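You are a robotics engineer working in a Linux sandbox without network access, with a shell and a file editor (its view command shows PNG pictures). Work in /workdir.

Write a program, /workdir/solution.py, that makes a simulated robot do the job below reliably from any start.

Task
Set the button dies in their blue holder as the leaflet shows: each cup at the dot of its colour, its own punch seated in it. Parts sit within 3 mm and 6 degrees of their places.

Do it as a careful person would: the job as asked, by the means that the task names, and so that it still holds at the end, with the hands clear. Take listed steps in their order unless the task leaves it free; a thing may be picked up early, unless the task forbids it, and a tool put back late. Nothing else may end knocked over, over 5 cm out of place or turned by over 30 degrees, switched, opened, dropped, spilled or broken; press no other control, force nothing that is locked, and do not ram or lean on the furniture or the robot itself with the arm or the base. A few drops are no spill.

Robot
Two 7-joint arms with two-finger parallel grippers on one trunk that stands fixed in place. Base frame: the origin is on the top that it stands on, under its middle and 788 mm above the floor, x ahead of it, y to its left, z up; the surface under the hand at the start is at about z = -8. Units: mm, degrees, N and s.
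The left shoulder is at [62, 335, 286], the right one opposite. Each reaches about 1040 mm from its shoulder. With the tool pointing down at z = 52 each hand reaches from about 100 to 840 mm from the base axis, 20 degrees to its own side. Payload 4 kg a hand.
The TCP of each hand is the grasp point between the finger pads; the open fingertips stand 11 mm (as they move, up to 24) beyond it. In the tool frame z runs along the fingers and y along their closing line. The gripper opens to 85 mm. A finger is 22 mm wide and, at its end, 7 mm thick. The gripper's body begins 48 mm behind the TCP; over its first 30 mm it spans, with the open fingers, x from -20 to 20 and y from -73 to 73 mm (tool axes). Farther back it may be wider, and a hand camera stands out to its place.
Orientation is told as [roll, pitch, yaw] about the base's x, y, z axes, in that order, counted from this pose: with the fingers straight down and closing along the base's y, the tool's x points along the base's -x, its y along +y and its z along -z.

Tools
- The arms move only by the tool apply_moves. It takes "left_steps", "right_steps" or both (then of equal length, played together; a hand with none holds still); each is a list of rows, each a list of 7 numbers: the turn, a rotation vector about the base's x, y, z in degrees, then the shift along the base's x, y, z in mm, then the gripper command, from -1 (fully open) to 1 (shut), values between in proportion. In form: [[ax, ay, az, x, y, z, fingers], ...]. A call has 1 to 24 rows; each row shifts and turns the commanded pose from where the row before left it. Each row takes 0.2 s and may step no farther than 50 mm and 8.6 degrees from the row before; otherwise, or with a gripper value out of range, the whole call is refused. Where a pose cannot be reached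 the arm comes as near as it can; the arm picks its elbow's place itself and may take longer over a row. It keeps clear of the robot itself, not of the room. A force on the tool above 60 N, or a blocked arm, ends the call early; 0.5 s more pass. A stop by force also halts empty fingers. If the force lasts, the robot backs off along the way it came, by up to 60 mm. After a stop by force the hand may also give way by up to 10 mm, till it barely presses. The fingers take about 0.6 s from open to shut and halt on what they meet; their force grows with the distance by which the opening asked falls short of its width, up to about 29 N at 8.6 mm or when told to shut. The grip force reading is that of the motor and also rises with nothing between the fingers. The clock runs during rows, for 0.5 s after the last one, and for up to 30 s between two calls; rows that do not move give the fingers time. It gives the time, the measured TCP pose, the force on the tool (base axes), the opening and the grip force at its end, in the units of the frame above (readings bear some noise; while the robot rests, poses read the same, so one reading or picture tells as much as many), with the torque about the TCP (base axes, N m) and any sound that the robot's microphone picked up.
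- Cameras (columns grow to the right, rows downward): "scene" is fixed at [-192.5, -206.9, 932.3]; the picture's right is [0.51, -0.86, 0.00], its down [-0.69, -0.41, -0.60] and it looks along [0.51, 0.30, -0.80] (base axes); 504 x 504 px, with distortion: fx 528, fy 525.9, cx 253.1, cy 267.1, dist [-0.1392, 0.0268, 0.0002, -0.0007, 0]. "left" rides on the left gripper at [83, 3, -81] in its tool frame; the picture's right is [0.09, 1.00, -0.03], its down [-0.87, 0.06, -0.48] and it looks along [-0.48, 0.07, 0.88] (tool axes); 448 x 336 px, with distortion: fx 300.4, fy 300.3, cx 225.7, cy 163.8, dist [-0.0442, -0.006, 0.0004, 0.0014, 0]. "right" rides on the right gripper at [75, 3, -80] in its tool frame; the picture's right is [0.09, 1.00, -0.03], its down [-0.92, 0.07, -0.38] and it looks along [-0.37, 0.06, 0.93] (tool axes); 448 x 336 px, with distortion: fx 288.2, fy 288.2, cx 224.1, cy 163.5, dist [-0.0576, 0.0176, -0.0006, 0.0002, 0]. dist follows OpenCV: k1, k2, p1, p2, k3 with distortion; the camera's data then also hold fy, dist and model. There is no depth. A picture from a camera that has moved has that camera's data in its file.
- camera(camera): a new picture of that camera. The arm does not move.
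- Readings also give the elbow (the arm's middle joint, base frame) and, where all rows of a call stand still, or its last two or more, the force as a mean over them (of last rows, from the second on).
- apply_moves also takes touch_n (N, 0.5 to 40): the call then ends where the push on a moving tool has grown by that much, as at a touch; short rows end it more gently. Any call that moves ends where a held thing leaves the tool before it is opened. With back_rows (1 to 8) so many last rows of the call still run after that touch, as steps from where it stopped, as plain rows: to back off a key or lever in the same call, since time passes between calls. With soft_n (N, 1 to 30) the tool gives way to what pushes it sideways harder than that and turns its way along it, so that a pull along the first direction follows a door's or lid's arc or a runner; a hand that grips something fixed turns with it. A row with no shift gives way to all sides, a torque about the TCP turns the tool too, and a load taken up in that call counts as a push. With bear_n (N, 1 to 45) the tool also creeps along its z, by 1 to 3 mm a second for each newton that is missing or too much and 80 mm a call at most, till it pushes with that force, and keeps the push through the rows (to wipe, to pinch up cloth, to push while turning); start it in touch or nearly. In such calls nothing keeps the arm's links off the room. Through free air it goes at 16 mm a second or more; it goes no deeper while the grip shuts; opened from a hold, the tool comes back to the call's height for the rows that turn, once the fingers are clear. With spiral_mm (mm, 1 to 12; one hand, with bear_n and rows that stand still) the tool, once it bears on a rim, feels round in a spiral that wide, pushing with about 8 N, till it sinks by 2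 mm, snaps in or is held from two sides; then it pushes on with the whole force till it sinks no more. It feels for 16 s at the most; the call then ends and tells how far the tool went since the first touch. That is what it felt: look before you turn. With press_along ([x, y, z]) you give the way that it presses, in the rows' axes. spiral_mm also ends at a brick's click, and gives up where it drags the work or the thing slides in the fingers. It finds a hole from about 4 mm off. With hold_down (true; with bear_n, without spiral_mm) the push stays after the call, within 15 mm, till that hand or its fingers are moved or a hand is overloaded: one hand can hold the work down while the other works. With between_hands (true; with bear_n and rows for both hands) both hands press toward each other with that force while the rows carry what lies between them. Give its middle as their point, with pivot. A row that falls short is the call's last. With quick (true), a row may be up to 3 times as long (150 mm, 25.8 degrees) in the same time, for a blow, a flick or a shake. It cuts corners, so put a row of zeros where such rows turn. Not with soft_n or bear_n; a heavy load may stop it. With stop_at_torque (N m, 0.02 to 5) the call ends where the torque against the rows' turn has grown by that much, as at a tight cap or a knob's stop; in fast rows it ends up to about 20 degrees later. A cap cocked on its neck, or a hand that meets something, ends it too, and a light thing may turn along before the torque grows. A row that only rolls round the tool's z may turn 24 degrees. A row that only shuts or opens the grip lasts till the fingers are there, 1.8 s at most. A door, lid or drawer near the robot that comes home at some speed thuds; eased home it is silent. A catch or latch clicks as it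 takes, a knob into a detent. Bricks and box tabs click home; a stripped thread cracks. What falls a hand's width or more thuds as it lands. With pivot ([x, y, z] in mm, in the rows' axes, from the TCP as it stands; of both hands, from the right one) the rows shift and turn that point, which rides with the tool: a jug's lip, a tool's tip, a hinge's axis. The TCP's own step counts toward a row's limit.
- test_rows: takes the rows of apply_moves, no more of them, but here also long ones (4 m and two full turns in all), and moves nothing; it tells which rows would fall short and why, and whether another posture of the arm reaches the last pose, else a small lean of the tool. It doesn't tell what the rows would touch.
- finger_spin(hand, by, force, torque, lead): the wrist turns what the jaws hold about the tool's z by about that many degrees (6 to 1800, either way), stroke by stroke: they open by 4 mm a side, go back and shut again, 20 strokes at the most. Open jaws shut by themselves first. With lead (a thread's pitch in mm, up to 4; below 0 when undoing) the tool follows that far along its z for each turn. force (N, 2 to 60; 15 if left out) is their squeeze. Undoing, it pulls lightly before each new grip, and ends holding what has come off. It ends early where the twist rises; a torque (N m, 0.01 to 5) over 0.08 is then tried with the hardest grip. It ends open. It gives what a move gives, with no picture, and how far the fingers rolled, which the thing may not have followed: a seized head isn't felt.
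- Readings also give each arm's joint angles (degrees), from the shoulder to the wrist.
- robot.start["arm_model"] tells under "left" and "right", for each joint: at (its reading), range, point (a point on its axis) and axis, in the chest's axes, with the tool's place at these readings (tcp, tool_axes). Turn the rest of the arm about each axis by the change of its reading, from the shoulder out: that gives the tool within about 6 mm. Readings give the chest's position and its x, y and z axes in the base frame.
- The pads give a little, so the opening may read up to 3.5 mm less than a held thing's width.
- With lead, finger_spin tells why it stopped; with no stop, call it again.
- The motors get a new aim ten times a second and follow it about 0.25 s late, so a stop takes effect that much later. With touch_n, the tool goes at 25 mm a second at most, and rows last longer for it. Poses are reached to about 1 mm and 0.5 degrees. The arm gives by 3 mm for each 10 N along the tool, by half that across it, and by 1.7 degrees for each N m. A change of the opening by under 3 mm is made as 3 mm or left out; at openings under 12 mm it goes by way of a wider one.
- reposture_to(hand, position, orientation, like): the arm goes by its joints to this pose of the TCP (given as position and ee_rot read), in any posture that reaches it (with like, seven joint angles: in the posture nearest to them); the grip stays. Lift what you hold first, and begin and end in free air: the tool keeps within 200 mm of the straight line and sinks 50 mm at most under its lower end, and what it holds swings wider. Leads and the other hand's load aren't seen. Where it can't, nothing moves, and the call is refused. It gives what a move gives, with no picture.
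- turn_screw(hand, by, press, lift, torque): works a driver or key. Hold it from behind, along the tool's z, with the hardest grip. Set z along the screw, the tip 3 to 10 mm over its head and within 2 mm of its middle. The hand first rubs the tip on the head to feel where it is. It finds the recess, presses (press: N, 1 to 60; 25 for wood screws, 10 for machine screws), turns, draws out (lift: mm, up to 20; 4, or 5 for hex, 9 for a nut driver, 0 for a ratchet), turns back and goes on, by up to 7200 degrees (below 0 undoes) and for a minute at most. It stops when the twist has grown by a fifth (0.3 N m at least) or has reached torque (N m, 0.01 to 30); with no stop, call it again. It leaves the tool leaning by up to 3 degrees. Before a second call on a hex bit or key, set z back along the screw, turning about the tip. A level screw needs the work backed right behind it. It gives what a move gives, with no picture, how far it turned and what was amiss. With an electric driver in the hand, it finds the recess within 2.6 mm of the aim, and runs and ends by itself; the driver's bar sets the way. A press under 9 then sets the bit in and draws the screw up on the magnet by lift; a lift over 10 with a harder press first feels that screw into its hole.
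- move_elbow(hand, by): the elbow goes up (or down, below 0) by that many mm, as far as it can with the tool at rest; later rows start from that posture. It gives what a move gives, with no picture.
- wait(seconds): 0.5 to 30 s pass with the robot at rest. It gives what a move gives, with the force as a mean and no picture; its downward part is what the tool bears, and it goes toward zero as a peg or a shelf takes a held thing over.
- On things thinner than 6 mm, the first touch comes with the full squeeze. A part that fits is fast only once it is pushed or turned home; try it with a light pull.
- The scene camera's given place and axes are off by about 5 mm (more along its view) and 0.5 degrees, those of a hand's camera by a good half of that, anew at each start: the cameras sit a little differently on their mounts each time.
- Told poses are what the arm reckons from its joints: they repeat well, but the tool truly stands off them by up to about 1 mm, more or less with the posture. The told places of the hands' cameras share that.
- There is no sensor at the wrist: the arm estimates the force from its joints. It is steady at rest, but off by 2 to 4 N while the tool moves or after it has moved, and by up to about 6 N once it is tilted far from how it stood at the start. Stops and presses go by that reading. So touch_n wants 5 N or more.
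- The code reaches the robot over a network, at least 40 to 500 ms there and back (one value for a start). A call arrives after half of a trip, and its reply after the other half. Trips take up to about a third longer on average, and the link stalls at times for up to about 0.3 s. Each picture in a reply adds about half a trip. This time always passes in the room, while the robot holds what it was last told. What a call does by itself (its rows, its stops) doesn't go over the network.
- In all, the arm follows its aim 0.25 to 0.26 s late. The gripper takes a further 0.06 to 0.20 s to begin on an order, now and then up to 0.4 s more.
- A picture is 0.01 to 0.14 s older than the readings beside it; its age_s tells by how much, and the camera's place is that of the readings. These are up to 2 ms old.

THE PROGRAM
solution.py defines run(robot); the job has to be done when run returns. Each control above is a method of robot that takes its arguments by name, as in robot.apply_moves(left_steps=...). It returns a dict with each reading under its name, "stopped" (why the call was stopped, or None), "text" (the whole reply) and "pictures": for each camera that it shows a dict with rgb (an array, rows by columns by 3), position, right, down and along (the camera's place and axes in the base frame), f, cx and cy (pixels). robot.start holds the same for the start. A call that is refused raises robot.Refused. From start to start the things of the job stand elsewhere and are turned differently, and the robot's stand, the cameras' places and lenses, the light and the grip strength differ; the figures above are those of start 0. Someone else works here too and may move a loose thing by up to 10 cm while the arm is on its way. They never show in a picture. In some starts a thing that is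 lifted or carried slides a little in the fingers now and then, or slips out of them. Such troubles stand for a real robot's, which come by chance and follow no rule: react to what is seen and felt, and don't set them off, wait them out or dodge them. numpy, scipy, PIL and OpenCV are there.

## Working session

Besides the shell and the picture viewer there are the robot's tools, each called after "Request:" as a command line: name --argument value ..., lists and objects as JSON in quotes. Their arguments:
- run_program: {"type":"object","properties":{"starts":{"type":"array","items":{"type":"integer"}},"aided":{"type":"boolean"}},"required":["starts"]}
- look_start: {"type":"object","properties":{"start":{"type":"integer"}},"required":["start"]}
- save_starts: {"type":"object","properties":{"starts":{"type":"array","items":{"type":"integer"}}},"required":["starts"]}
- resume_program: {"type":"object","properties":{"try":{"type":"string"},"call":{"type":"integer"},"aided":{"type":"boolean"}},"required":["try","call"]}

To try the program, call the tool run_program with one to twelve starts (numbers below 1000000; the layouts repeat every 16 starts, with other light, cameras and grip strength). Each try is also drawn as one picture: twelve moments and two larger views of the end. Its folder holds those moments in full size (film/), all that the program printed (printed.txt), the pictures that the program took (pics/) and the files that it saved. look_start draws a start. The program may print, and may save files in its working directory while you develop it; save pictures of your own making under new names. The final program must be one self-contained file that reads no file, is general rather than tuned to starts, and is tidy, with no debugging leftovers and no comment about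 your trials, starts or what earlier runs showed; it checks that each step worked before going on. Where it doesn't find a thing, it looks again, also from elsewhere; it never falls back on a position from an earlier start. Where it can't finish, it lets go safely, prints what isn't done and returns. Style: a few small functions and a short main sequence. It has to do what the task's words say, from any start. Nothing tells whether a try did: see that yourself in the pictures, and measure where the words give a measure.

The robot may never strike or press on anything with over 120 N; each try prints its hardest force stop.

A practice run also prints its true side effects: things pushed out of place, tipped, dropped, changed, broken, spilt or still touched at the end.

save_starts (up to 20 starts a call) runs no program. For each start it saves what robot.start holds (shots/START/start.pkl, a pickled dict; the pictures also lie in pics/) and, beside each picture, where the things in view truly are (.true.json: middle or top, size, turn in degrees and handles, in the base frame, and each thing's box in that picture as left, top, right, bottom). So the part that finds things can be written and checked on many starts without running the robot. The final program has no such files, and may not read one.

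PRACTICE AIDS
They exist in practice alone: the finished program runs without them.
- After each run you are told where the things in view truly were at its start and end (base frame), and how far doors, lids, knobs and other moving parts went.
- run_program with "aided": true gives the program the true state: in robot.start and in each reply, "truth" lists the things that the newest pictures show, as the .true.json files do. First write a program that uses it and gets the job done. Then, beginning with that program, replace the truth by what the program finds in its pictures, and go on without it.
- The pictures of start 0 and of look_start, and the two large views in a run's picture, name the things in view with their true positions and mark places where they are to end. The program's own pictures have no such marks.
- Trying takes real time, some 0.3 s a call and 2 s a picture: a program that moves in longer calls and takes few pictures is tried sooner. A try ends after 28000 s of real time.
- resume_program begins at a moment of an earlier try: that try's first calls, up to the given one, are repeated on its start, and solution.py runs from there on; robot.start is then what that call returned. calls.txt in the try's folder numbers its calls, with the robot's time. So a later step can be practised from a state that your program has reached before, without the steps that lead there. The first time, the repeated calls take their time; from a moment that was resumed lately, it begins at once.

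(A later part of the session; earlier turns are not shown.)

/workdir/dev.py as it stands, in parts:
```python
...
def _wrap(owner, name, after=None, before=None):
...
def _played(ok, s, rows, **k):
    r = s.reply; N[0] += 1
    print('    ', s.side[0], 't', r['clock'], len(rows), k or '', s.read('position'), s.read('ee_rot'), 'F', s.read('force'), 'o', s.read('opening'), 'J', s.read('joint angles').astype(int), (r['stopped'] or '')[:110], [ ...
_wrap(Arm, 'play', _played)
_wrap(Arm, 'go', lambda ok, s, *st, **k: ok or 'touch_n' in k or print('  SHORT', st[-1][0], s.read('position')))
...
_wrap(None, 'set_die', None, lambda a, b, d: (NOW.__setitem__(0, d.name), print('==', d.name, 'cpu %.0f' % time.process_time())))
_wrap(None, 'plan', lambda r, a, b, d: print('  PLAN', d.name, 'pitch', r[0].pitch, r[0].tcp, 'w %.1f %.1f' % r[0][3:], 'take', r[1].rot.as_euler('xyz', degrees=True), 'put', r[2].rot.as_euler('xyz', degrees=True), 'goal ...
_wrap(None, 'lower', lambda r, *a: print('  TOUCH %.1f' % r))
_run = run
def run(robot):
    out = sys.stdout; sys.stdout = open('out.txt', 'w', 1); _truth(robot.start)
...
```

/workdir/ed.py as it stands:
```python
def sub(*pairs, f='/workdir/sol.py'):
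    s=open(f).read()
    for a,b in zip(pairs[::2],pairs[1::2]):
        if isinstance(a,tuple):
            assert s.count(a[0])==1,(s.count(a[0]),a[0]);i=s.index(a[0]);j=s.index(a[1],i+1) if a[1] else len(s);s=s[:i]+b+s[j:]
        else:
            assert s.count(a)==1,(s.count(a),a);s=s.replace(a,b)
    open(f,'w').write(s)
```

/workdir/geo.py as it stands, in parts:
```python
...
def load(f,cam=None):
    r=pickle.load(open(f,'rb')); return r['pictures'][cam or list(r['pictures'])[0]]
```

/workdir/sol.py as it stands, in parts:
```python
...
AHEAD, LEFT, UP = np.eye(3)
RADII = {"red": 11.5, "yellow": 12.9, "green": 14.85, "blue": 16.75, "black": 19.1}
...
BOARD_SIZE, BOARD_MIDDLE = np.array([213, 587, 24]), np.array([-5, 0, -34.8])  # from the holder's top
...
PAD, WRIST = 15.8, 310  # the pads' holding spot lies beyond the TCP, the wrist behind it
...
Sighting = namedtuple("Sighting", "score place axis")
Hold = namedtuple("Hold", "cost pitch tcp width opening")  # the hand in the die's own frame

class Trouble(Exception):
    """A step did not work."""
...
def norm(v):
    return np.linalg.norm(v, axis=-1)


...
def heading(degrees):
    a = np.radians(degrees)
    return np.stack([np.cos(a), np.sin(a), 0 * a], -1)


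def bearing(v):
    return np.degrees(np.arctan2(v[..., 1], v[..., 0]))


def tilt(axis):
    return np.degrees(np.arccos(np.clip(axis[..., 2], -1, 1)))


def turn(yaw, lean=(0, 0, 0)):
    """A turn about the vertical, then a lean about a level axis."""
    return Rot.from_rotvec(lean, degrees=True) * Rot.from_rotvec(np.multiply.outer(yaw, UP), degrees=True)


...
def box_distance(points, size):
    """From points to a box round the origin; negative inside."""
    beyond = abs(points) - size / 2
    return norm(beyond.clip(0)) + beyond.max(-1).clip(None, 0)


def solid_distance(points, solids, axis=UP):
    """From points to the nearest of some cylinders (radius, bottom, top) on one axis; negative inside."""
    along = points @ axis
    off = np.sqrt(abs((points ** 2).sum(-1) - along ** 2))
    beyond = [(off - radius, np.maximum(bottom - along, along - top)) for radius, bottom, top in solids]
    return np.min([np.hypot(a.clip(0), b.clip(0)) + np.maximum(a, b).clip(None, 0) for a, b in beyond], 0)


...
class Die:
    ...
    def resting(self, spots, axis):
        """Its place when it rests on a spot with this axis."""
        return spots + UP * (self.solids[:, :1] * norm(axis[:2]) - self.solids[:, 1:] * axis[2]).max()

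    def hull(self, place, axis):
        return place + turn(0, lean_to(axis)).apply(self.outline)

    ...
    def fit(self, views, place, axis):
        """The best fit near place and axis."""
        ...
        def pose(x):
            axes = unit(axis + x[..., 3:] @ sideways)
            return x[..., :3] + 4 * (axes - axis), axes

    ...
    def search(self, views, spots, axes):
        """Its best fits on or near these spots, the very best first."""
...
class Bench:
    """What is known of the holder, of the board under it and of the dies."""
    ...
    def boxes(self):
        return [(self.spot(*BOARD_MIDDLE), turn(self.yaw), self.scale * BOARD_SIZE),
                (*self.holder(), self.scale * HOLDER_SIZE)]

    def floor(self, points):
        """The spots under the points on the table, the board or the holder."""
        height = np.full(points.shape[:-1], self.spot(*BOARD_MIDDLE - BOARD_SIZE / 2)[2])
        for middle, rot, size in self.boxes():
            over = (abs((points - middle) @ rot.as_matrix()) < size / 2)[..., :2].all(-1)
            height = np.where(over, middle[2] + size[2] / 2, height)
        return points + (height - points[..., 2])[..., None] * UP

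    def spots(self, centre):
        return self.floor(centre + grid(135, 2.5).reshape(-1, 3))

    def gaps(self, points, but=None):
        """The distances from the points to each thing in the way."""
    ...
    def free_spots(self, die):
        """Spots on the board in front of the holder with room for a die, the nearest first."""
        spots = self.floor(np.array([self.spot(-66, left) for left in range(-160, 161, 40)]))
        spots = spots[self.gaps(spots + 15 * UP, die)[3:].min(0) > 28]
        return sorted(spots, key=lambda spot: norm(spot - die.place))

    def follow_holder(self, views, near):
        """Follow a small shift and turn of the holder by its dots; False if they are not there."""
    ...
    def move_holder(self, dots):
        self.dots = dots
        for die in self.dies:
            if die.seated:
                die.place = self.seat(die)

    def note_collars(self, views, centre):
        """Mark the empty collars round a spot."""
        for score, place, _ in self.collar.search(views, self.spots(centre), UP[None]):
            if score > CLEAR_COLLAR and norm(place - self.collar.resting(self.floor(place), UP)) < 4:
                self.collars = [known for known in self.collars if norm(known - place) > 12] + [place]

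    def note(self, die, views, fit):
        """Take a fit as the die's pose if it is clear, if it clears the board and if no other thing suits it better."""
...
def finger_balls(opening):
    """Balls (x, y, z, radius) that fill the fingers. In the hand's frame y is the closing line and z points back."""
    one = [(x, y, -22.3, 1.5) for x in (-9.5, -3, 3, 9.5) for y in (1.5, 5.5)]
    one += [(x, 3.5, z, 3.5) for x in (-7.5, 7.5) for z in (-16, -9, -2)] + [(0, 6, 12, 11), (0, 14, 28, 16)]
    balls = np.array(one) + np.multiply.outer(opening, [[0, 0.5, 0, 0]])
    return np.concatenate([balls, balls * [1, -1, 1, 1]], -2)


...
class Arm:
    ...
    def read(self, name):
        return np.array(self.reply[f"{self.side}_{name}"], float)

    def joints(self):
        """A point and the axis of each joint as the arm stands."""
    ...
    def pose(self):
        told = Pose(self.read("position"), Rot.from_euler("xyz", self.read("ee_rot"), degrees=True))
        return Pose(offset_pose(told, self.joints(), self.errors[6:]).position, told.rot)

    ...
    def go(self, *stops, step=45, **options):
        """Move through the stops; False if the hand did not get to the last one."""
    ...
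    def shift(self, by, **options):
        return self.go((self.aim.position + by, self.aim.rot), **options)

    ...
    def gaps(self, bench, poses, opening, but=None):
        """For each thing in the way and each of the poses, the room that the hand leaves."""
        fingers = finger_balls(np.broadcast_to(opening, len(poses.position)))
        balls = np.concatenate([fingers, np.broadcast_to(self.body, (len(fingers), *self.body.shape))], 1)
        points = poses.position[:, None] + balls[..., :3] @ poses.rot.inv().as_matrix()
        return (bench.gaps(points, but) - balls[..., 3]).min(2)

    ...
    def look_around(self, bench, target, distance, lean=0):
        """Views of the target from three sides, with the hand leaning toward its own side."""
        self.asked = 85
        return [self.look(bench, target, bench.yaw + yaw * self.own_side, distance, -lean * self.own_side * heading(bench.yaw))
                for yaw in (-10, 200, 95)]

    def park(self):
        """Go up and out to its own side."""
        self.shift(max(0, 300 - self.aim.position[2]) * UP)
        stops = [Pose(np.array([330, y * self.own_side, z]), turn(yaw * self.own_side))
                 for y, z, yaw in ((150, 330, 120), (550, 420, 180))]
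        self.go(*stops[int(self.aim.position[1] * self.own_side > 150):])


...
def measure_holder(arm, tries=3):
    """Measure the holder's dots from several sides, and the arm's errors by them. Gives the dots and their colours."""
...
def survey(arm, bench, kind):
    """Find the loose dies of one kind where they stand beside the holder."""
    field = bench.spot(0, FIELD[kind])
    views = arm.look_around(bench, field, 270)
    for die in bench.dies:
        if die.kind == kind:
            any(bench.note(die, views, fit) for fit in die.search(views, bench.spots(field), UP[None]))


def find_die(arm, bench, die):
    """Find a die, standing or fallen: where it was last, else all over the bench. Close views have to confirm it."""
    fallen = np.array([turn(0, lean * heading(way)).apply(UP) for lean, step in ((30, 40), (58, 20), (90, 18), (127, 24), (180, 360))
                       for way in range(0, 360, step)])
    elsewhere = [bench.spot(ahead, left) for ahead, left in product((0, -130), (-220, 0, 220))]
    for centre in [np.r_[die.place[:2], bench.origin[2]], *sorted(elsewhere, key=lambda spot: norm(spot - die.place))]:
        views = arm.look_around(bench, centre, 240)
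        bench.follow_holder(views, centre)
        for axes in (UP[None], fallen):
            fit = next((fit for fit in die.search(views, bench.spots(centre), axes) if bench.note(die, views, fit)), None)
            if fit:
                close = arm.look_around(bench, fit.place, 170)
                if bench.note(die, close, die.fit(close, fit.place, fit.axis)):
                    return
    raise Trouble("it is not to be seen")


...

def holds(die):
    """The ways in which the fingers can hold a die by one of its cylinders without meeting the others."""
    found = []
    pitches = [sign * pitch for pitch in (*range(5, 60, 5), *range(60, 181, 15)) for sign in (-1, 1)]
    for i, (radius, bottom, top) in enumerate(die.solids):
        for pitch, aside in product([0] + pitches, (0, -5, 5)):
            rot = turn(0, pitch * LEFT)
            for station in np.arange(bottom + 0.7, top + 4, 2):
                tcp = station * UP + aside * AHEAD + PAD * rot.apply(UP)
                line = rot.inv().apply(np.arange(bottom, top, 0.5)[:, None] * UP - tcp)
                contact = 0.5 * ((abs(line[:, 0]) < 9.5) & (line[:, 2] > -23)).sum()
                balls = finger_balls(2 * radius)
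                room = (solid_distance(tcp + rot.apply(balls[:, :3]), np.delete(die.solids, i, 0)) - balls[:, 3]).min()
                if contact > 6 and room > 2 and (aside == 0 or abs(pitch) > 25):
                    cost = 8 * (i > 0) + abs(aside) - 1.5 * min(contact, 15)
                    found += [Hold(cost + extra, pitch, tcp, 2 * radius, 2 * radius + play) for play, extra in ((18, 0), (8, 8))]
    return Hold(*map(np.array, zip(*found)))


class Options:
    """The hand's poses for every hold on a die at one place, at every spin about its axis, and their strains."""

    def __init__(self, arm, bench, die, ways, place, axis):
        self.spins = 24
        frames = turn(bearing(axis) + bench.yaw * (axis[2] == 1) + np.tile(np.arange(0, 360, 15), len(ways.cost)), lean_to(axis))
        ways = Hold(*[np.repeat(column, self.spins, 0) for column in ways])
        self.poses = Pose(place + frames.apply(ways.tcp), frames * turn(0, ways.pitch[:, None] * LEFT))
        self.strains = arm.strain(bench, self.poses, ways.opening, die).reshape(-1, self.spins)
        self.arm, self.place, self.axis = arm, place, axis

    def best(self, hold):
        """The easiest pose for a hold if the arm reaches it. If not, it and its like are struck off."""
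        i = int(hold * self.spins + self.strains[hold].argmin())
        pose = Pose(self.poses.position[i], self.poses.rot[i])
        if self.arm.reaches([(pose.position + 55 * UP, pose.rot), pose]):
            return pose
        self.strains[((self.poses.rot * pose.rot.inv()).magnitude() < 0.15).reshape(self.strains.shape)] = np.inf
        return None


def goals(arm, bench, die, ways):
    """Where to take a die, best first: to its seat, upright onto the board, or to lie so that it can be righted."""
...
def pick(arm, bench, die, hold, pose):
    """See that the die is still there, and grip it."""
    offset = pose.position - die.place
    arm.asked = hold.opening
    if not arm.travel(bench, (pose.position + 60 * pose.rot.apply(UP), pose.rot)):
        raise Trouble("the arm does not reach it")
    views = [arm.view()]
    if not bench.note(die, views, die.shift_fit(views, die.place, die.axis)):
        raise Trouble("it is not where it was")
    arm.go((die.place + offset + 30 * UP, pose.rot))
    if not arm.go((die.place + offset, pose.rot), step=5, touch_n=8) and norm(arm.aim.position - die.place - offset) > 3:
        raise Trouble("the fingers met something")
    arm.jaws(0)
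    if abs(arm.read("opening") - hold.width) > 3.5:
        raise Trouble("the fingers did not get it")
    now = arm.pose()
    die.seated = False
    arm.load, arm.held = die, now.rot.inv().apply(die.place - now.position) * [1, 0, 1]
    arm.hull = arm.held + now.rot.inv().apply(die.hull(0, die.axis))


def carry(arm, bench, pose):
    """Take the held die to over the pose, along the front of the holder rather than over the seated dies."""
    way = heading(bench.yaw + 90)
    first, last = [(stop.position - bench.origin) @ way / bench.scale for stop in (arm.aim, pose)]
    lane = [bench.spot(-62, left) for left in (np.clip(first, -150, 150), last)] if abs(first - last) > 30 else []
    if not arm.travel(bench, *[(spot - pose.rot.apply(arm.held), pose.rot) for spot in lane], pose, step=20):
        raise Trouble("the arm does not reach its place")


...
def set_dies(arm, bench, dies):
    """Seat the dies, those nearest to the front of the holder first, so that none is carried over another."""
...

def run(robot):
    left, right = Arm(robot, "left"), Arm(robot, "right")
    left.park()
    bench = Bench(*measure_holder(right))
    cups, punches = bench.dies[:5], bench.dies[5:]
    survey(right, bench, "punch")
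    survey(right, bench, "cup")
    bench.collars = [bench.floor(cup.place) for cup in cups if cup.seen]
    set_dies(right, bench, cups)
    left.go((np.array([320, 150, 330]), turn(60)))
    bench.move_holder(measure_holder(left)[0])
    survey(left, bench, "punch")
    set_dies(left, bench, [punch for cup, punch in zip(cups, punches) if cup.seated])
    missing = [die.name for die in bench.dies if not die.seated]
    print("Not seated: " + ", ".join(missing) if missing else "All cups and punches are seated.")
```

```bash
cd /workdir && cat > e3.py <<'E'
from ed import sub
sub('        self.angles = angles\n','',
('''        gaps = [points[..., 2] - self.spot''','''        gaps += [solid_distance(points - foot'''),
'''        gaps = [points[..., 2] - self.spot(*BOARD_MIDDLE - BOARD_SIZE / 2)[2]]
        gaps += [box_distance((points - middle) @ rot.as_matrix(), size) for middle, rot, size in self.boxes()]
        gaps += [(points - self.spot(100, 0, -45)) @ (0.5 * UP - 0.866 * heading(self.yaw))]
''',
'"""The distances from the points to each thing in the way."""','"""The distances from the points to the table, the board, the holder, the leaflet, and each post, collar and die."""',
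'fit.axis))[:3].min()','fit.axis))[:2].min()','15 * UP, die)[3:]','15 * UP, die)[2:]',
('''    yield bench.seat(die), UP
''','''        while (costs :='''),
'''    spots, upright = bench.free_spots(die), []
    for place in [bench.seat(die), *die.resting(spots, UP)]:
        upright.append(Options(arm, bench, die, ways, place, UP))
        yield upright[-1]
    righting = ways.cost + np.min([goal.strains.min(1) for goal in upright], 0)
    lying = [Options(arm, bench, die, ways, die.resting(spot, axis), axis)
             for spot in spots[:4] for axis in heading(bench.yaw + np.arange(60, 301, 30))]
    yield from sorted(lying, key=lambda goal: (goal.strains.min(1) + righting).min())


def plan(arm, bench, die):
    """A hold, the hand's poses for taking the die and for putting it down, and the die's place and axis then."""
    ways = holds(die)
    start = Options(arm, bench, die, ways, die.place, die.axis)
    for end in goals(arm, bench, die, ways):
''',
'take, put, goal\n','take, put, end.place, end.axis\n',
'hold, take, put, (place, axis) = plan','hold, take, put, place, axis = plan',
'        return sorted(spots, key=lambda spot: norm(spot - die.place))','        return spots[norm(spots - die.place).argsort()]',
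)
E
python e3.py && cat > t33.py <<'E'
from data import *
import time,sys
class R:
    start=pickle.load(open('shots/0/start.pkl','rb'))
    def test_rows(**k): return {'text':''}
arms={'cup':Arm(R,'right'),'punch':Arm(R,'left')}
CUPS=[(-85,178),(-87,247),(-28,212),(27,175),(30,248)]
CUPS=[(-56,189),(-58,262),(1,222),(58,185),(61,258)]
PUN=[(55,-186),(12,-223),(45,-279),(-93,-198),(-65,-257)]
seed=int(sys.argv[1])
for n in range(seed,seed+int(sys.argv[2])):
    rng=np.random.default_rng(n)
    c=np.array([rng.uniform(230,320),rng.uniform(-14,112),40]);yaw=rng.uniform(-12,12)
    dots=c+turn(yaw).apply(np.array([[-24.5,11.4+y,0] for y in np.linspace(-100.9,100.9,5)]))
    b=Bench(dots,list(RADII)[::-1]);kind='cup' if n%3 else 'punch'
    for d,p in zip(b.dies,[*rng.permutation(CUPS),*rng.permutation(PUN)]):
        d.seen=True; d.place=d.resting(b.floor(b.spot(*p)),UP); d.home=b.floor(d.place)
    die=b.dies[rng.integers(5)+5*(kind=='punch')]
    for d in b.dies:
        if d is not die and (d.kind==kind and rng.random()<.5 or d.kind=='cup'!=kind): d.place=b.seat(d);d.seated=True
        if d.kind=='cup' and (d.seated or d is die): b.collars.append(d.home+17*UP)
    while True:
        t=rng.choice([90,90,90,180] if kind=='cup' else [90,90,127,180]);die.axis=turn(0,t*heading(rng.uniform(0,360))).apply(UP)
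        p=die.home+rng.normal(0,35,3) if rng.random()<.6 else b.spot(rng.uniform(-130,60),rng.uniform(-130,130))
        die.place=die.resting(b.floor(p),die.axis)
        if b.gaps(die.hull(die.place,die.axis),die).min()>-.5: break
    rel=turn(-yaw).apply(die.place-b.origin)
    msg=f'{n} {die.name} holder {c[:2].round()} at {rel.round()} tilt {t} az {bearing(die.axis):.0f}:';t0=time.time()
    for step in range(6):
        try: h,take,put,place,axis=plan(arms[kind],b,die)
        except Trouble: msg+=' FAIL';break
        seat=norm(place-b.seat(die))<1
        msg+=f' [{tilt(take.rot.apply(UP)):.0f}/{tilt(put.rot.apply(UP)):.0f} '+('seat' if seat else 'stand' if axis[2]>.9 else 'lay%.0f'%bearing(axis))+']'
        if seat: break
        die.place=place+rng.normal(0,3,3)*[1,1,0];die.axis=axis if axis[2]>.9 else turn(rng.normal(0,7)).apply(axis)
    else: msg+=' LOOP'
    print(msg,'%.0fs'%(time.time()-t0),flush=True)
E
(timeout 550 python t33.py 0 36 > v/o1.txt 2>&1 &  timeout 550 python t33.py 36 36 > v/o2.txt 2>&1; wait); cat v/o1.txt v/o2.txt
```

```text
0 blue punch holder [287.  20.] at [  20. -271.   -6.] tilt 90 az -80: [0/0 lay49] [40/50 seat] 25s
1 blue cup holder [276. 106.] at [-72. -12.  -6.] tilt 90 az 29: [35/55 seat] 2s
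2 yellow cup holder [254.  24.] at [-1. 91. 13.] tilt 90 az -17: [35/55 seat] 2s
3 black punch holder [238.  16.] at [ 52. -56.  -4.] tilt 90 az 121: FAIL 2s
4 yellow cup holder [315.  50.] at [ 16. -80.  13.] tilt 90 az -12: [35/55 seat] 2s
5 black cup holder [302.  88.] at [ 30. -28.  19.] tilt 90 az -99: [45/55 seat] 2s
6 yellow punch holder [278.  29.] at [ -41. -287.   -9.] tilt 127 az -177: [26/15 lay57] [30/60 seat] 29s
7 green cup holder [286.  99.] at [-33.  90.  -8.] tilt 90 az 6: [30/60 stand] [0/0 seat] 6s
8 black cup holder [259. 110.] at [-50. -63.  -4.] tilt 90 az -20: [47/45 seat] 3s
9 yellow punch holder [308.  22.] at [  32. -236.   -9.] tilt 127 az 128: [22/15 lay-178] [55/35 seat] 28s
10 green cup holder [316.  12.] at [-32. -46.  15.] tilt 90 az 20: [40/50 seat] 2s
11 green cup holder [242.  49.] at [-91. 210.  -8.] tilt 90 az -156: [30/30 lay-178] [40/50 seat] 33s
12 black punch holder [253. 105.] at [ -41. -266.   -4.] tilt 90 az 3: [35/55 seat] 2s
13 black cup holder [308.  94.] at [ 18. 234.  -4.] tilt 90 az -97: [38/55 seat] 2s
14 yellow cup holder [305.  31.] at [ 56.  68. -10.] tilt 90 az -116: [0/0 lay-175] [35/55 seat] 33s
15 green punch holder [292.  89.] at [  39. -247.   -8.] tilt 90 az -63: [0/0 lay-94] [45/45 stand] [0/0 seat] 31s
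16 black cup holder [281.  40.] at [-15. 292.  -4.] tilt 90 az 136: [15/15 lay170] [40/50 seat] 29s
17 yellow cup holder [306.   6.] at [ 82. 188. -10.] tilt 90 az 129: [30/60 stand] [0/0 seat] 5s
18 green punch holder [266.  76.] at [ -58. -259.   -9.] tilt 127 az -167: [40/0 lay-95] [45/45 stand] [0/0 seat] 27s
19 green cup holder [268. 103.] at [ 49. 278.  -8.] tilt 90 az -106: [35/55 stand] [0/0 seat] 5s
20 red cup holder [255.  44.] at [ 17. -84.  12.] tilt 90 az 160: [30/60 stand] [0/0 seat] 4s
21 black punch holder [300.  62.] at [  43. -247.   -4.] tilt 90 az 69: [35/55 seat] 2s
22 blue cup holder [263.  11.] at [-56. -81.  -6.] tilt 90 az 43: [33/60 stand] [0/0 seat] 9s
23 blue cup holder [292.  67.] at [  48. -127.   -6.] tilt 90 az 105: [30/60 stand] [0/0 seat] 5s
24 green punch holder [260.  37.] at [ -54. -210.   -8.] tilt 90 az 44: [40/50 seat] 2s
25 green cup holder [244. -14.] at [-93. 240.  -8.] tilt 90 az 18: [35/55 seat] 2s
26 yellow cup holder [274.  16.] at [-93. 180. -10.] tilt 90 az -104: [0/0 lay-70] [0/0 lay170] [60/30 seat] 55s
27 red punch holder [293.  26.] at [-73. -38. -11.] tilt 90 az -140: [55/35 seat] 2s
28 red cup holder [307.  97.] at [-83. 273. -11.] tilt 90 az -104: FAIL 1s
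29 blue cup holder [235.  50.] at [-99.  41.  -6.] tilt 90 az -74: [33/60 stand] [0/0 seat] 5s
30 black punch holder [251.  40.] at [  50. -234.   -4.] tilt 90 az 51: [0/0 lay-100] [40/50 seat] 25s
31 red cup holder [311.  -5.] at [-32.  35.  12.] tilt 90 az -147: [0/0 lay-56] [30/60 seat] 29s
32 red cup holder [244.  58.] at [ -99. -113.  -11.] tilt 90 az -157: [0/0 lay57] [30/60 seat] 31s
33 blue punch holder [270.  58.] at [  51. -321.  -30.] tilt 90 az 33: [35/55 seat] 1s
34 blue cup holder [230.  96.] at [-95. 249.  -6.] tilt 90 az 103: FAIL 2s
35 blue cup holder [260.  44.] at [-100.  -23.   -6.] tilt 90 az -53: [30/60 seat] 2s
36 green punch holder [246.  36.] at [ -66. -284.   -8.] tilt 90 az 84: [33/15 lay-81] [35/55 stand] [0/0 seat] 31s
37 black cup holder [293.  69.] at [-109.  -35.   -4.] tilt 90 az -83: [0/0 lay170] [40/50 seat] 32s
38 yellow cup holder [274.  17.] at [-48. 239. -10.] tilt 90 az 56: [0/0 lay-55] [30/60 seat] 32s
39 yellow punch holder [275.  54.] at [-77. -64. -10.] tilt 90 az -47: [35/55 stand] [0/0 seat] 8s
40 blue cup holder [296.  73.] at [-97. 149.  -6.] tilt 90 az -75: [30/60 seat] 2s
41 blue cup holder [316.  83.] at [  46. -115.   -6.] tilt 90 az 124: [35/55 stand] [0/0 seat] 6s
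42 green punch holder [300.  41.] at [  27. -169.   -8.] tilt 90 az -154: [40/50 seat] 2s
43 blue cup holder [289.  -8.] at [ 59. 208.  -6.] tilt 90 az -148: [30/60 stand] [0/0 seat] 5s
44 black cup holder [241.  19.] at [   6. -125.   19.] tilt 90 az -112: [0/15 lay88] [38/55 seat] 35s
45 blue punch holder [282.  53.] at [  40. -201.   -6.] tilt 90 az -52: [0/0 lay-84] [35/55 seat] 29s
46 red cup holder [312.  -4.] at [-39.   0. -11.] tilt 90 az -25: [0/0 lay55] [30/60 seat] 31s
47 red cup holder [297.  81.] at [-93.  29. -11.] tilt 90 az 167: [55/35 seat] 2s
48 black punch holder [265.  61.] at [  26. -182.   -8.] tilt 127 az 77: [40/15 lay-90] [40/50 seat] 25s
49 red cup holder [263.  61.] at [ -22. -125.   12.] tilt 90 az 169: [0/0 lay57] [30/60 seat] 29s
50 green cup holder [301.  91.] at [-81. 225.  -8.] tilt 90 az -89: [30/60 stand] [0/0 seat] 4s
51 black punch holder [315.  25.] at [-90. -23.  -4.] tilt 90 az 55: [35/55 seat] 2s
52 black cup holder [285.  58.] at [-27. -81.  19.] tilt 90 az 58: [47/45 seat] 2s
53 red cup holder [231.  77.] at [-33. 259. -11.] tilt 90 az -160: [0/0 lay56] [30/60 seat] 26s
54 yellow punch holder [250.  51.] at [ -37. -224.  -10.] tilt 90 az 84: [0/0 lay-160] [55/35 seat] 25s
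55 black cup holder [305.  96.] at [-103.  302.  -28.] tilt 90 az -81: [35/55 seat] 2s
56 blue cup holder [295. -12.] at [ 57. -39.  -6.] tilt 90 az -67: FAIL 2s
57 blue punch holder [292.  45.] at [  87. -217.   -6.] tilt 90 az 0: [15/15 lay-82] [40/50 seat] 24s
58 black cup holder [258.  97.] at [-89.   6.  -4.] tilt 90 az 86: [40/50 stand] [0/0 seat] 4s
59 red cup holder [283.  90.] at [-85. 219. -11.] tilt 90 az -50: [50/40 seat] 1s
60 red punch holder [259. -11.] at [-129. -257.  -33.] tilt 127 az -15: [35/15 lay169] [60/30 seat] 25s
61 black cup holder [264.  83.] at [55. 29. -4.] tilt 90 az 137: [30/60 stand] [0/0 seat] 4s
62 green cup holder [285.  80.] at [-56. 206.  -8.] tilt 90 az -47: [50/40 seat] 2s
63 black punch holder [280. 111.] at [  -4. -202.   -4.] tilt 90 az -25: [33/60 seat] 2s
64 black cup holder [315.  52.] at [ 54. 287.  -4.] tilt 90 az -104: [35/55 seat] 1s
65 yellow cup holder [234.  51.] at [-97.  68. -10.] tilt 90 az -36: [35/55 seat] 2s
66 red punch holder [313.  73.] at [-86. -43. -11.] tilt 90 az -40: [0/0 lay-100] [45/45 stand] [0/0 seat] 29s
67 blue cup holder [267.   2.] at [-66. 126.  -6.] tilt 90 az -54: [35/55 seat] 2s
68 blue cup holder [274.  93.] at [21. 66. 17.] tilt 90 az 112: [35/55 seat] 2s
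69 yellow punch holder [282.  52.] at [-101. -158.  -10.] tilt 90 az 170: [42/50 seat] 2s
70 yellow cup holder [264.  77.] at [ -4. 248. -10.] tilt 90 az -5: FAIL 2s
71 green cup holder [253.  52.] at [-18. 149.  -8.] tilt 90 az -33: [35/55 stand] [0/0 seat] 5s
```

```bash
cd /workdir && cat > e4.py <<'E'
from ed import sub
sub('"cost pitch tcp width opening")','"cost lean tcp width opening")',
('''def holds(die):''','''class Options'''),
'''def side_holds(die):
    """The ways to hold a die across one of its cylinders without meeting the others."""
    pitches = [0] + [sign * pitch for pitch in (*range(5, 60, 5), *range(60, 181, 15)) for sign in (-1, 1)]
    for i, (radius, bottom, top) in enumerate(die.solids):
        balls = finger_balls(2 * radius)
        for pitch, aside, station in product(pitches, (0, -5, 5), np.arange(bottom + 0.7, top + 4, 2)):
            rot = turn(0, pitch * LEFT)
            tcp = station * UP + aside * AHEAD + PAD * rot.apply(UP)
            line = rot.inv().apply(np.arange(bottom, top, 0.5)[:, None] * UP - tcp)
            contact = 0.5 * ((abs(line[:, 0]) < 9.5) & (line[:, 2] > -23)).sum()
            room = (solid_distance(tcp + rot.apply(balls[:, :3]), np.delete(die.solids, i, 0)) - balls[:, 3]).min()
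            if contact > 6 and room > 2 and (aside == 0 or abs(pitch) > 25):
                yield 8 * (i > 0) + abs(aside) - 1.5 * min(contact, 15), pitch * LEFT, tcp, 2 * radius


def end_holds(die):
    """The ways to hold a lying die by its two ends."""
    bottom, top = die.solids[:, 1].min(), die.solids[:, 2].max()
    for aside in (0, -5, 5):
        yield 15 + abs(aside), 90 * AHEAD, np.array([aside, -PAD, (bottom + top) / 2]), top - bottom


def holds(die):
    """A table of all holds on a die, each with a wide and with a narrow opening to come down with."""
    rows = [(cost + extra, lean, tcp, width, width + play)
            for cost, lean, tcp, width in (*side_holds(die), *end_holds(die)) for play, extra in ((18, 0), (8, 8))]
    return Hold(*map(np.array, zip(*rows)))


''',
'turn(0, ways.pitch[:, None] * LEFT)','turn(0, ways.lean)',
'righting = ways.cost + np.min([goal.strains.min(1) for goal in upright], 0)','righting = np.min([goal.strains for goal in upright], (0, 2)) < np.inf',
'(goal.strains.min(1) + righting).min())','-np.isfinite(goal.strains[righting]).sum())',
('''    now = arm.pose()
    die.seated = False''','''def carry'''),
'''    now = arm.pose()
    arm.load, die.seated = die, False
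    arm.held = now.rot.inv().apply(die.place - now.position)
    arm.held[1] = -pose.rot.inv().apply(offset)[1]
    arm.hull = arm.held + now.rot.inv().apply(die.hull(0, die.axis))
    if not arm.shift(20 * UP, step=5, touch_n=15):
        arm.load = None
        raise Trouble("it does not come up")


''',
('''    fallen = np.array(''','''    raise Trouble("it is not to be seen")'''),
'''    leans = ((0, 360), (30, 40), (58, 20), (90, 18), (127, 24), (180, 360))
    axes = np.array([turn(0, lean * heading(way)).apply(UP) for lean, step in leans for way in range(0, 360, step)])
    elsewhere = [bench.spot(ahead, left) for ahead, left in product((0, -130), (-220, 0, 220))]
    for centre in [np.r_[die.place[:2], bench.origin[2]], *sorted(elsewhere, key=lambda spot: norm(spot - die.place))]:
        views = arm.look_around(bench, centre, 240)
        bench.follow_holder(views, centre)
        bench.note_collars(views, centre)
        if any(bench.note(die, views, fit) for fit in die.search(views, bench.spots(centre), axes)):
            views = arm.look_around(bench, die.place, 170)
            if bench.note(die, views, die.fit(views, die.place, die.axis)):
                return
''',
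'''    views = arm.look_around(bench, field, 270)
''','''    views = arm.look_around(bench, field, 270)
    bench.note_collars(views, field)
''',
('''def run(robot):''',None),
'''def run(robot):
    left, right, dies = Arm(robot, "left"), Arm(robot, "right"), []
    try:
        left.park()
        bench = Bench(*measure_holder(right))
        dies, cups, punches = bench.dies, bench.dies[:5], bench.dies[5:]
        survey(right, bench, "punch")
        survey(right, bench, "cup")
        set_dies(right, bench, cups)
        left.go((np.array([320, 150, 330]), turn(60)))
        bench.move_holder(measure_holder(left)[0])
        survey(left, bench, "punch")
        set_dies(left, bench, [punch for cup, punch in zip(cups, punches) if cup.seated])
    except (Trouble, robot.Refused) as trouble:
        print(f"Stopped: {trouble}")
    missing = [die.name for die in dies if not die.seated] if dies else ["all dies"]
    print("Not seated: " + ", ".join(missing) if missing else "All cups and punches are seated.")
''')
sub("'pitch', r[0].pitch","'lean', r[0].lean","r[3][0], r[3][1], 'SEAT' if norm(r[3][0] - b","r[3], r[4], 'SEAT' if norm(r[3] - b",
"    r = s.reply; N[0] += 1\n","    r = s.reply; N[0] += 1\n    if r['clock'] > CAP: raise SystemExit('time cap')\n",
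"_run = run\n","_wrap(Bench, 'note_collars', lambda r, b, *a: print('  collars', np.array(b.collars).round().tolist()))\n_wrap(Arm, 'raise_elbow', None, lambda s: abs(s.joints()[3, 1, 2]) > .45 and print('  ELBOW', s.read('joint angles'), s.read('position')))\nCAP = 1700\n_run = run\n",f='dev.py')
E
python e4.py && for n in 3 28 34 56 70 26; do python t33.py $n 1; done; python - <<'E'
import json,glob,numpy as np
for s in list(range(20)):
    t=json.load(open(glob.glob(f'/workdir/shots/{s}/pics/*scene*.true.json')[0]))
    t=t['things'] if isinstance(t,dict) else t
    T={k['name']:k for k in t}
    if 'die holder' in T and 'green work board' in T: print(s,np.array(T['green work board']['centre'])-T['die holder']['centre'],end='; ')
E
cat sol.py dev.py drop.py > solution.py
```

```text
3 black punch holder [238.  16.] at [ 52. -56.  -4.] tilt 90 az 121: [0/0 lay-143] [35/55 seat] 26s
28 red cup holder [307.  97.] at [-83. 273. -11.] tilt 90 az -104: FAIL 1s
34 blue cup holder [230.  96.] at [-95. 249.  -6.] tilt 90 az 103: FAIL 1s
56 blue cup holder [295. -12.] at [ 57. -39.  -6.] tilt 90 az -67: [0/0 lay102] [45/45 seat] 31s
70 yellow cup holder [264.  77.] at [ -4. 248. -10.] tilt 90 az -5: FAIL 2s
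26 yellow cup holder [274.  16.] at [-93. 180. -10.] tilt 90 az -104: [0/0 lay80] [30/60 seat] 28s
0 [ -5.   1. -15.]; 1 [ -5.  -1. -15.]; 2 [ -5.   1. -16.]; 3 [ -5.   0. -16.]; 4 [ -5.  -1. -16.]; 5 [ -5.   0. -15.]; 6 [ -5.   1. -15.]; 7 [ -5.   0. -15.]; 8 [ -5.   0. -15.]; 12 [ -5.   0. -15.]; 14 [ -5.  -1. -14.]; 15 [ -5.   0. -15.]; 17 [ -5.  -1. -15.]; 
```

```bash
cd /workdir && python - <<'E'
from ed import sub
sub('''    for aside in (0, -5, 5):
        yield 15''','''    for aside in (0, -4, 4, -8, 8):
        yield 15''')
E
for n in 28 34 70; do python t33.py $n 1; done; cat sol.py dev.py drop.py > solution.py
```

```text
28 red cup holder [307.  97.] at [-83. 273. -11.] tilt 90 az -104: FAIL 1s
34 blue cup holder [230.  96.] at [-95. 249.  -6.] tilt 90 az 103: FAIL 1s
70 yellow cup holder [264.  77.] at [ -4. 248. -10.] tilt 90 az -5: FAIL 2s
```

Request:
run_program --starts '[19,20]' --aided true

```text
start 19: the program ran to its end; ended at 1061 s after 406 calls; force stops 0; side effects: none; picture: runs/011_start19/film.png
truly, at the start (base frame, mm): red cup die middle [315.0, 353.0, 34.0], turned -50.0 degrees; red punch die middle [367.0, -95.0, 34.0], turned 83.0 degrees; yellow cup die middle [201.0, 272.0, 34.0], turned -85.0 degrees; yellow punch die middle [214.0, -109.0, 34.0], turned 17.0 degrees; green cup die middle [195.0, 343.0, 34.0], turned 83.0 degrees; green punch die middle [308.0, -148.0, 34.0], turned -107.0 degrees; blue cup die middle [259.0, 313.0, 34.0], turned 55.0 degrees; blue punch die middle [356.0, -185.0, 34.0], turned 164.0 degrees; black cup die middle [322.0, 279.0, 34.0], turned -85.0 degrees; black punch die middle [230.0, -184.0, 34.0], turned -4.0 degrees; iron heat dial middle [398.0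, 507.0, 69.0], turned to 0.0 degrees (shut 0.0, open 270.0); die set leaflet middle [493.0, 214.0, 123.0], turned -85.0 degrees; iron plug middle [665.0, 590.0, 100.0], turned -85.0 degrees; sewing box right lid middle [486.0, 821.0, 95.0], turned to -0.0 degrees (shut 0.0, open 115.0); iron middle [383.0, 505.0, 66.0], turned 5.0 degrees; iron cord middle [592.0, 562.0, 12.0]
truly, at the end (base frame, mm): red cup die middle [279.0, 192.0, 40.0], turned -158.0 degrees; red punch die middle [278.0, 192.0, 68.0], turned 83.0 degrees; yellow cup die middle [283.0, 142.0, 40.0], turned -176.0 degrees; yellow punch die middle [283.0, 142.0, 68.0], turned 16.0 degrees; green cup die middle [288.0, 92.0, 40.0], turned 114.0 degrees; green punch die middle [288.0, 92.0, 68.0], turned -107.0 degrees; blue cup die middle [292.0, 39.0, 40.0], turned 55.0 degrees; blue punch die middle [292.0, 38.0, 68.0], turned 164.0 degrees; black cup die middle [297.0, -17.0, 40.0], turned -86.0 degrees; black punch die middle [297.0, -17.0, 68.0], turned 13.0 degrees; sewing machine start key middle [428.0, -552.0, 168.0], slid to -0.0 (shut 0.0, open 2.0); presser foot lever middle [455.0, -505.0, 176.0], turned to 48.0 degrees (shut 0.0, open 50.0); sewing machine needle bar middle [448.0, -556.0, 150.0], slid to 0.0 (shut 0.0, open 24.0); iron heat dial middle [398.0, 507.0, 69.0], turned to 0.0 degrees (shut 0.0, open 270.0); sewing machine middle [485.0, -670.0, 150.0], turned -85.0 degrees; sewing machine presser foot middle [461.0, -557.0, 67.0], slid to -0.0 (shut 0.0, open 5.0)
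truly, parts that move: iron heat dial turns from 0 (shut) to 270 (open) degrees: 0 at the start, 0 to 0 on the way, 0 at the end; sewing box right lid turns from 0 (shut) to 115 (open) degrees: -0 at the start, -0 to -0 on the way, -0 at the end; presser foot lever turns from 0 (shut) to 50 (open) degrees: 48 at the start, 48 to 48 on the way, 48 at the end; sewing machine presser foot slides from 0 (shut) to 5 (open) mm: -0 at the start, -0 to -0 on the way, -0 at the end; sewing machine stitch dial turns from 0 (shut) to 120 (open) degrees: 0 at the start, 0 to 0 on the way, 0 at the end; sewing machine start key slides from 0 (shut) to 2 (open) mm: -0 at the start, -0 to -0 on the way, -0 at the end; sewing machine needle bar slides from 0 (shut) to 24 (open) mm: 0 at the start, 0 to 0 on the way, 0 at the end
DROP yellow cup
yellow cup: it slipped out of the fingers
DROP green cup
green cup: it slipped out of the fingers
DROP red cup
red cup: it slipped out of the fingers
yellow punch: the fingers did not get it
DROP black punch
black punch: it slipped out of the fingers
All cups and punches are seated.
 cpu 271

start 20: the program ran to its end; ended at 1721 s after 493 calls; force stops 0; side effects: none; picture: runs/011_start20/film.png
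truly, at the start (base frame, mm): red cup die middle [323.0, 345.0, 40.0], turned -139.0 degrees; red punch die middle [259.0, -106.0, 39.0], turned 58.0 degrees; yellow cup die middle [211.0, 262.0, 40.0], turned 111.0 degrees; yellow punch die middle [373.0, -84.0, 39.0], turned 31.0 degrees; green cup die middle [268.0, 304.0, 40.0], turned -13.0 degrees; green punch die middle [379.0, -154.0, 39.0], turned 153.0 degrees; blue cup die middle [203.0, 333.0, 40.0], turned -16.0 degrees; blue punch die middle [323.0, -156.0, 39.0], turned -22.0 degrees; black cup die middle [331.0, 271.0, 40.0], turned -54.0 degrees; black punch die middle [258.0, -207.0, 39.0], turned 6.0 degrees; starch bottle trigger middle [602.0, -26.0, 175.0], turned to -0.0 degrees (shut 0.0, open 20.0); die holder middle [297.0, 77.0, 32.0], turned -84.0 degrees; green work board middle [292.0, 76.0, 16.0], turned -84.0 degrees; iron heat dial middle [403.0, 500.0, 74.0], turned to 0.0 degrees (shut 0.0, open 270.0); die set leaflet middle [504.0, 209.0, 128.0], turned -84.0 degrees; starch bottle middle [628.0, -42.0, 108.0], turned -31.0 degrees
truly, at the end (base frame, mm): red cup die middle [291.0, 183.0, 45.0], turned -138.0 degrees; red punch die middle [259.0, -106.0, 39.0], turned 58.0 degrees; yellow cup die middle [296.0, 134.0, 45.0], turned 112.0 degrees; yellow punch die middle [373.0, -84.0, 39.0], turned 31.0 degrees; green cup die middle [226.0, 94.0, 35.0], turned 1.0 degrees; green punch die middle [379.0, -153.0, 39.0], turned 153.0 degrees; blue cup die middle [307.0, 31.0, 45.0], turned -31.0 degrees; blue punch die middle [323.0, -156.0, 39.0], turned -22.0 degrees; black cup die middle [312.0, -25.0, 45.0], turned -52.0 degrees; black punch die middle [258.0, -207.0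, 39.0], turned 7.0 degrees; die holder middle [297.0, 77.0, 32.0], turned -84.0 degrees; green work board middle [292.0, 76.0, 16.0], turned -84.0 degrees; die set leaflet middle [504.0, 209.0, 128.0], turned -84.0 degrees; iron heat dial middle [403.0, 500.0, 74.0], turned to 0.0 degrees (shut 0.0, open 270.0); starch bottle trigger middle [602.0, -26.0, 175.0], turned to -0.0 degrees (shut 0.0, open 20.0); iron middle [388.0, 499.0, 71.0], turned 6.0 degrees
truly, parts that move: starch bottle trigger turns from 0 (shut) to 20 (open) degrees: -0 at the start, -0 to -0 on the way, -0 at the end; iron heat dial turns from 0 (shut) to 270 (open) degrees: 0 at the start, 0 to 0 on the way, 0 at the end
ngers met something
green cup: the fingers met something
green cup: the fingers met something
red cup: the arm does not reach its place
green cup: the fingers met something
green cup: the fingers met something
green cup: the fingers met something
green cup: the fingers met something
green cup: the arm does not reach it
green cup: the fingers met something
green cup: the fingers met something
green cup: the fingers met something
green cup: the fingers met something
green cup: the fingers met something
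green cup: the fingers met something
Traceback (most recent call last):
SystemExit: time cap

 cpu 921
```

```bash
cd /workdir && cat > brief.sh <<'E'
#!/bin/bash
# brief.sh file from to
sed -n "${2:-1},${3:-99999}p" $1 | grep -vE '^     |  pic |  holder' | sed -e "s/('err', array(/err /; s/), 'truetilt',/ tt/" | tr -s ' ' | cut -c1-${W:-190}
E
chmod +x brief.sh; ./brief.sh runs/011_start20/out.txt | head -70
```

```text
 ELBOW [ 96.7 50.9 53. 81.2 -23. 80.9 -57.1] [267.7 70.2 141.4]
CAL [ 1.4 0.9 1.3 0.1 0. 0.2 0. 0.1 0. -0. -0. 0. -0. ] [281.6 -21.1 43.6 259.1 187.8 43.6]
 collars []
 NOTE black punch 3 ok 0.46 rival 0.24 black cup [ 257.7 -207.4 42.2] tilt 0 az 0 offseat [ -54.5 -181.9 -35.2] err [-0.3, -0.4, -0.3] tt 0)
 NOTE blue punch 3 ok 0.47 rival 0.26 blue cup [ 322.5 -156.1 42.1] tilt 0 az 0 offseat [ 16.3 -186.5 -35.3] err [-0.5, -0.1, -0.3] tt 0)
 NOTE green punch 3 ok 0.45 rival 0.32 green cup [ 379.1 -153.3 42.4] tilt 0 az 0 offseat [ 78.6 -236.6 -35. ] err [ 0.1, 0.7, -0. ] tt 0)
 NOTE yellow punch 3 ok 0.48 rival 0.28 yellow cup [372.5 -84. 42.1] tilt 0 az 0 offseat [ 77.4 -218.2 -35.3] err [-0.5, 0. , -0.3] tt 0)
 NOTE red punch 3 ok 0.44 rival 0.25 red cup [ 258.2 -106.1 42.8] tilt 0 az 0 offseat [ -31.5 -289.4 -34.6] err [-0.8, -0.1, 0.3] tt 0)
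 ELBOW [ 57.7 54.2 -39.7 44. 30.6 83.3 112.2] [274.2 298.2 226.7]
 collars []
 NOTE black cup 3 ok 0.38 rival 0.21 black punch [331. 270.4 56.4] tilt 0 az 0 offseat [ 18.8 295.9 -6.9] err [ 0. , -0.6, -1.3] tt 0)
 NOTE blue cup 3 ok 0.35 rival 0.23 green cup [203. 332. 57.1] tilt 0 az 0 offseat [-103.2 301.6 -6.2] err [-0. , -1. , -0.5] tt 0)
 NOTE green cup 3 ok 0.35 rival 0.21 yellow cup [267.7 303.4 57.5] tilt 0 az 0 offseat [-32.8 220.1 -5.8] err [-0.3, -0.6, -0.2] tt 0)
 NOTE yellow cup 3 ok 0.37 rival 0.21 yellow punch [210.6 261.5 56.9] tilt 0 az 0 offseat [-84.4 127.2 -6.5] err [-0.4, -0.5, -0.8] tt 0)
 NOTE red cup 3 ok 0.38 rival 0.23 yellow cup [322.7 344.9 56.7] tilt 0 az 0 offseat [ 32.9 161.6 -6.6] err [-0.3, -0.1, -1. ] tt 0)
== yellow cup cpu 35
 PLAN yellow cup lean [0. 0. 0.] [0. 0. 8.7] w 26.9 44.9 take [ 0. 0. -83.9] put [ 0. 0. -83.9] goal [295.1 134.2 63.3] [0. 0. 1.] SEAT
 NOTE yellow cup 1 ok 0.34 rival 0.18 red cup [211. 261.6 56.9] tilt 0 az 0 offseat [-84. 127.4 -6.5] err [ 0. , -0.4, -0.8] tt 0)
 TOUCH 13.8
INSERT yellow cup slid 0.0 high -0.3
 NOTE yellow cup 1 ok seated 0.36 rival 0.19 yellow punch [295.8 134. 63.3] tilt 0 az 0 offseat [0.1 0. 0. ] err [-0.2, 0. , 0.6] tt 0)
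== green cup cpu 38
 PLAN green cup lean [0. 0. 0.] [0. 0. 8.7] w 30.9 48.9 take [ 0. 0. -83.9] put [ 0. 0. -83.9] goal [301.1 83.1 63.3] [0. 0. 1.] SEAT
 NOTE green cup 1 ok 0.38 rival 0.22 green punch [267.7 303.6 57.5] tilt 0 az 0 offseat [-33.4 220.4 -5.8] err [-0.3, -0.4, -0.2] tt 0)
green cup: it slipped out of the fingers
 collars []
 NOTE green cup 3 ok 0.31 rival 0.21 yellow cup [226.1 77.4 34.7] tilt 92 az -88 offseat [-74.7 -6. -28.7] err [-0.6, 0.1, 0.4] tt 90)
 NOTE green cup 3 ok 0.33 rival 0.21 yellow cup [226.3 76.9 34.9] tilt 91 az -88 offseat [-74.4 -6.5 -28.4] err [-0.2, -0.4, 0.1] tt 90)
 PLAN green cup lean [ -0. -90. -0.] [-15.8 0. -7.1] w 30.9 48.9 take [ -0. 0.5 -88.2] put [ -0. -0. -173.9] goal [219.6 152. 35.3] [-1. -0.1 0. ] SPOT
 NOTE green cup 1 ok 0.26 rival 0.16 yellow cup [226.4 77.1 34.9] tilt 91 az -88 offseat [-74.3 -6.3 -28.4] err [-0.1, -0.2, 0.1] tt 90)
green cup: the fingers met something
 collars []
 NOTE green cup 3 ok 0.30 rival 0.21 yellow cup [226. 76.8 35.2] tilt 91 az -88 offseat [-74.7 -6.5 -28.1] err [-0.5, -0.5, 0.4] tt 90)
 NOTE green cup 3 ok 0.32 rival 0.20 yellow cup [226.3 77. 35. ] tilt 91 az -88 offseat [-74.4 -6.3 -28.4] err [-0.2, -0.4, 0.2] tt 90)
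 PLAN green cup lean [ -0. -90. -0.] [-15.8 0. -7.1] w 30.9 48.9 take [ 0. 0.6 -88.3] put [ -0. -0. -173.9] goal [219.6 152. 35.3] [-1. -0.1 0. ] SPOT
 NOTE green cup 1 ok 0.28 rival 0.17 yellow cup [226.2 77.1 35. ] tilt 91 az -88 offseat [-74.5 -6.2 -28.4] err [-0.4, -0.2, 0.2] tt 90)
green cup: the fingers met something
 collars []
 NOTE green cup 3 ok 0.30 rival 0.20 yellow cup [226.1 77. 34.6] tilt 91 az -88 offseat [-74.8 -6.4 -28.7] err [-0.4, -0.3, -0. ] tt 90)
 NOTE green cup 3 ok 0.32 rival 0.20 yellow cup [226.3 76.9 34.9] tilt 91 az -88 offseat [-74.6 -6.5 -28.4] err [-0.4, -0.4, 0.1] tt 90)
 PLAN green cup lean [ -0. -90. -0.] [-15.8 0. -7.1] w 30.9 48.9 take [ 0. 0.6 -87.7] put [ -0. -0. -173.9] goal [219.6 152. 35.3] [-1. -0.1 0. ] SPOT
 NOTE green cup 1 ok 0.26 rival 0.16 yellow cup [226.6 77.1 34.9] tilt 91 az -88 offseat [-74.4 -6.3 -28.4] err [-0.1, -0.2, 0.1] tt 90)
green cup: the fingers met something
 collars []
 NOTE green cup 3 ok 0.32 rival 0.21 yellow cup [226.1 76.9 34.6] tilt 91 az -88 offseat [-74.7 -6.5 -28.8] err [-0.4, -0.4, -0.3] tt 90)
 NOTE green cup 3 ok 0.32 rival 0.20 yellow cup [226.3 76.9 35.4] tilt 91 az -88 offseat [-74.5 -6.5 -27.9] err [-0.4, -0.4, 0.6] tt 90)
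 PLAN green cup lean [ -0. -90. -0.] [-15.8 0. -7.1] w 30.9 48.9 take [ -0. 0.6 -87.7] put [ -0. -0. -173.9] goal [219.6 152. 35.3] [-1. -0.1 0. ] SPOT
 NOTE green cup 1 ok 0.28 rival 0.17 yellow cup [226.7 77.3 35.4] tilt 91 az -88 offseat [-74.1 -6.2 -27.9] err [-0. , -0. , 0.6] tt 90)
green cup: the fingers met something
 collars []
 NOTE green cup 3 ok 0.30 rival 0.20 yellow cup [226.5 77.1 35. ] tilt 91 az -87 offseat [-74.5 -6.5 -28.3] err [-0.4, -0.2, 0.4] tt 90)
 SHORT [234.9 44.6 120. ] [234.9 48.2 120.6]
 NOTE green cup 3 ok 0.31 rival 0.19 yellow cup [226.2 76.8 34.8] tilt 91 az -88 offseat [-74.8 -6.7 -28.5] err [-0.5, -0.5, -0. ] tt 90)
 PLAN green cup lean [ -0. -90. -0.] [-15.8 0. -7.1] w 30.9 48.9 take [ 0. 0.6 -87.7] put [ -0. -0. -173.9] goal [219.6 152. 35.3] [-1. -0.1 0. ] SPOT
 NOTE green cup 1 ok 0.27 rival 0.15 yellow cup [226.6 76.8 34.8] tilt 91 az -88 offseat [-74.4 -6.7 -28.5] err [-0.1, -0.5, -0. ] tt 90)
green cup: the fingers met something
== blue cup cpu 308
 PLAN blue cup lean [0. 0. 0.] [0. 0. 8.7] w 34.9 52.9 take [ 0. 0. -68.9] put [ 0. 0. -83.9] goal [306.6 30.6 63.3] [0. 0. 1.] SEAT
 NOTE blue cup 1 ok 0.41 rival 0.23 green cup [203.5 332.3 57.1] tilt 0 az 0 offseat [-103.1 301.7 -6.2] err [ 0.5, -0.7, -0.5] tt 0)
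 TOUCH -0.0
INSERT blue cup slid 0.0 high -0.0
 NOTE blue cup 1 ok seated 0.36 rival 0.20 blue punch [306.9 30.7 63.3] tilt 0 az 0 offseat [0.4 0.2 0. ] err [-0.1, -0.3, 0.6] tt 0)
== black cup cpu 309
 PLAN black cup lean [0. 0. 0.] [0. 0. 8.7] w 39.8 57.8 take [ 0. 0. -83.9] put [ 0. 0. -83.9] goal [312.5 -25.5 63.3] [0. 0. 1.] SEAT
 NOTE black cup 1 ok 0.41 rival 0.24 black punch [331.1 270. 56.4] tilt 0 az 0 offseat [ 18.6 295.5 -6.9] err [ 0.1, -1. , -1.3] tt 0)
 TOUCH -0.7
INSERT black cup slid 0.0 high -0.7
 NOTE black cup 1 ok seated 0.36 rival 0.25 black punch [312.1 -24.8 63.3] tilt 0 az 0 offseat [-0.4 0.5 0. ] err [0.1, 0.2, 0.6] tt 0)
== red cup cpu 311
 PLAN red cup lean [ 0. 10. 0.] [2.7 0. 8.5] w 23.9 41.9 take [ 0. 10. -83.9] put [ 0. 10. -83.9] goal [290. 183.5 63.3] [0. 0. 1.] SEAT
```

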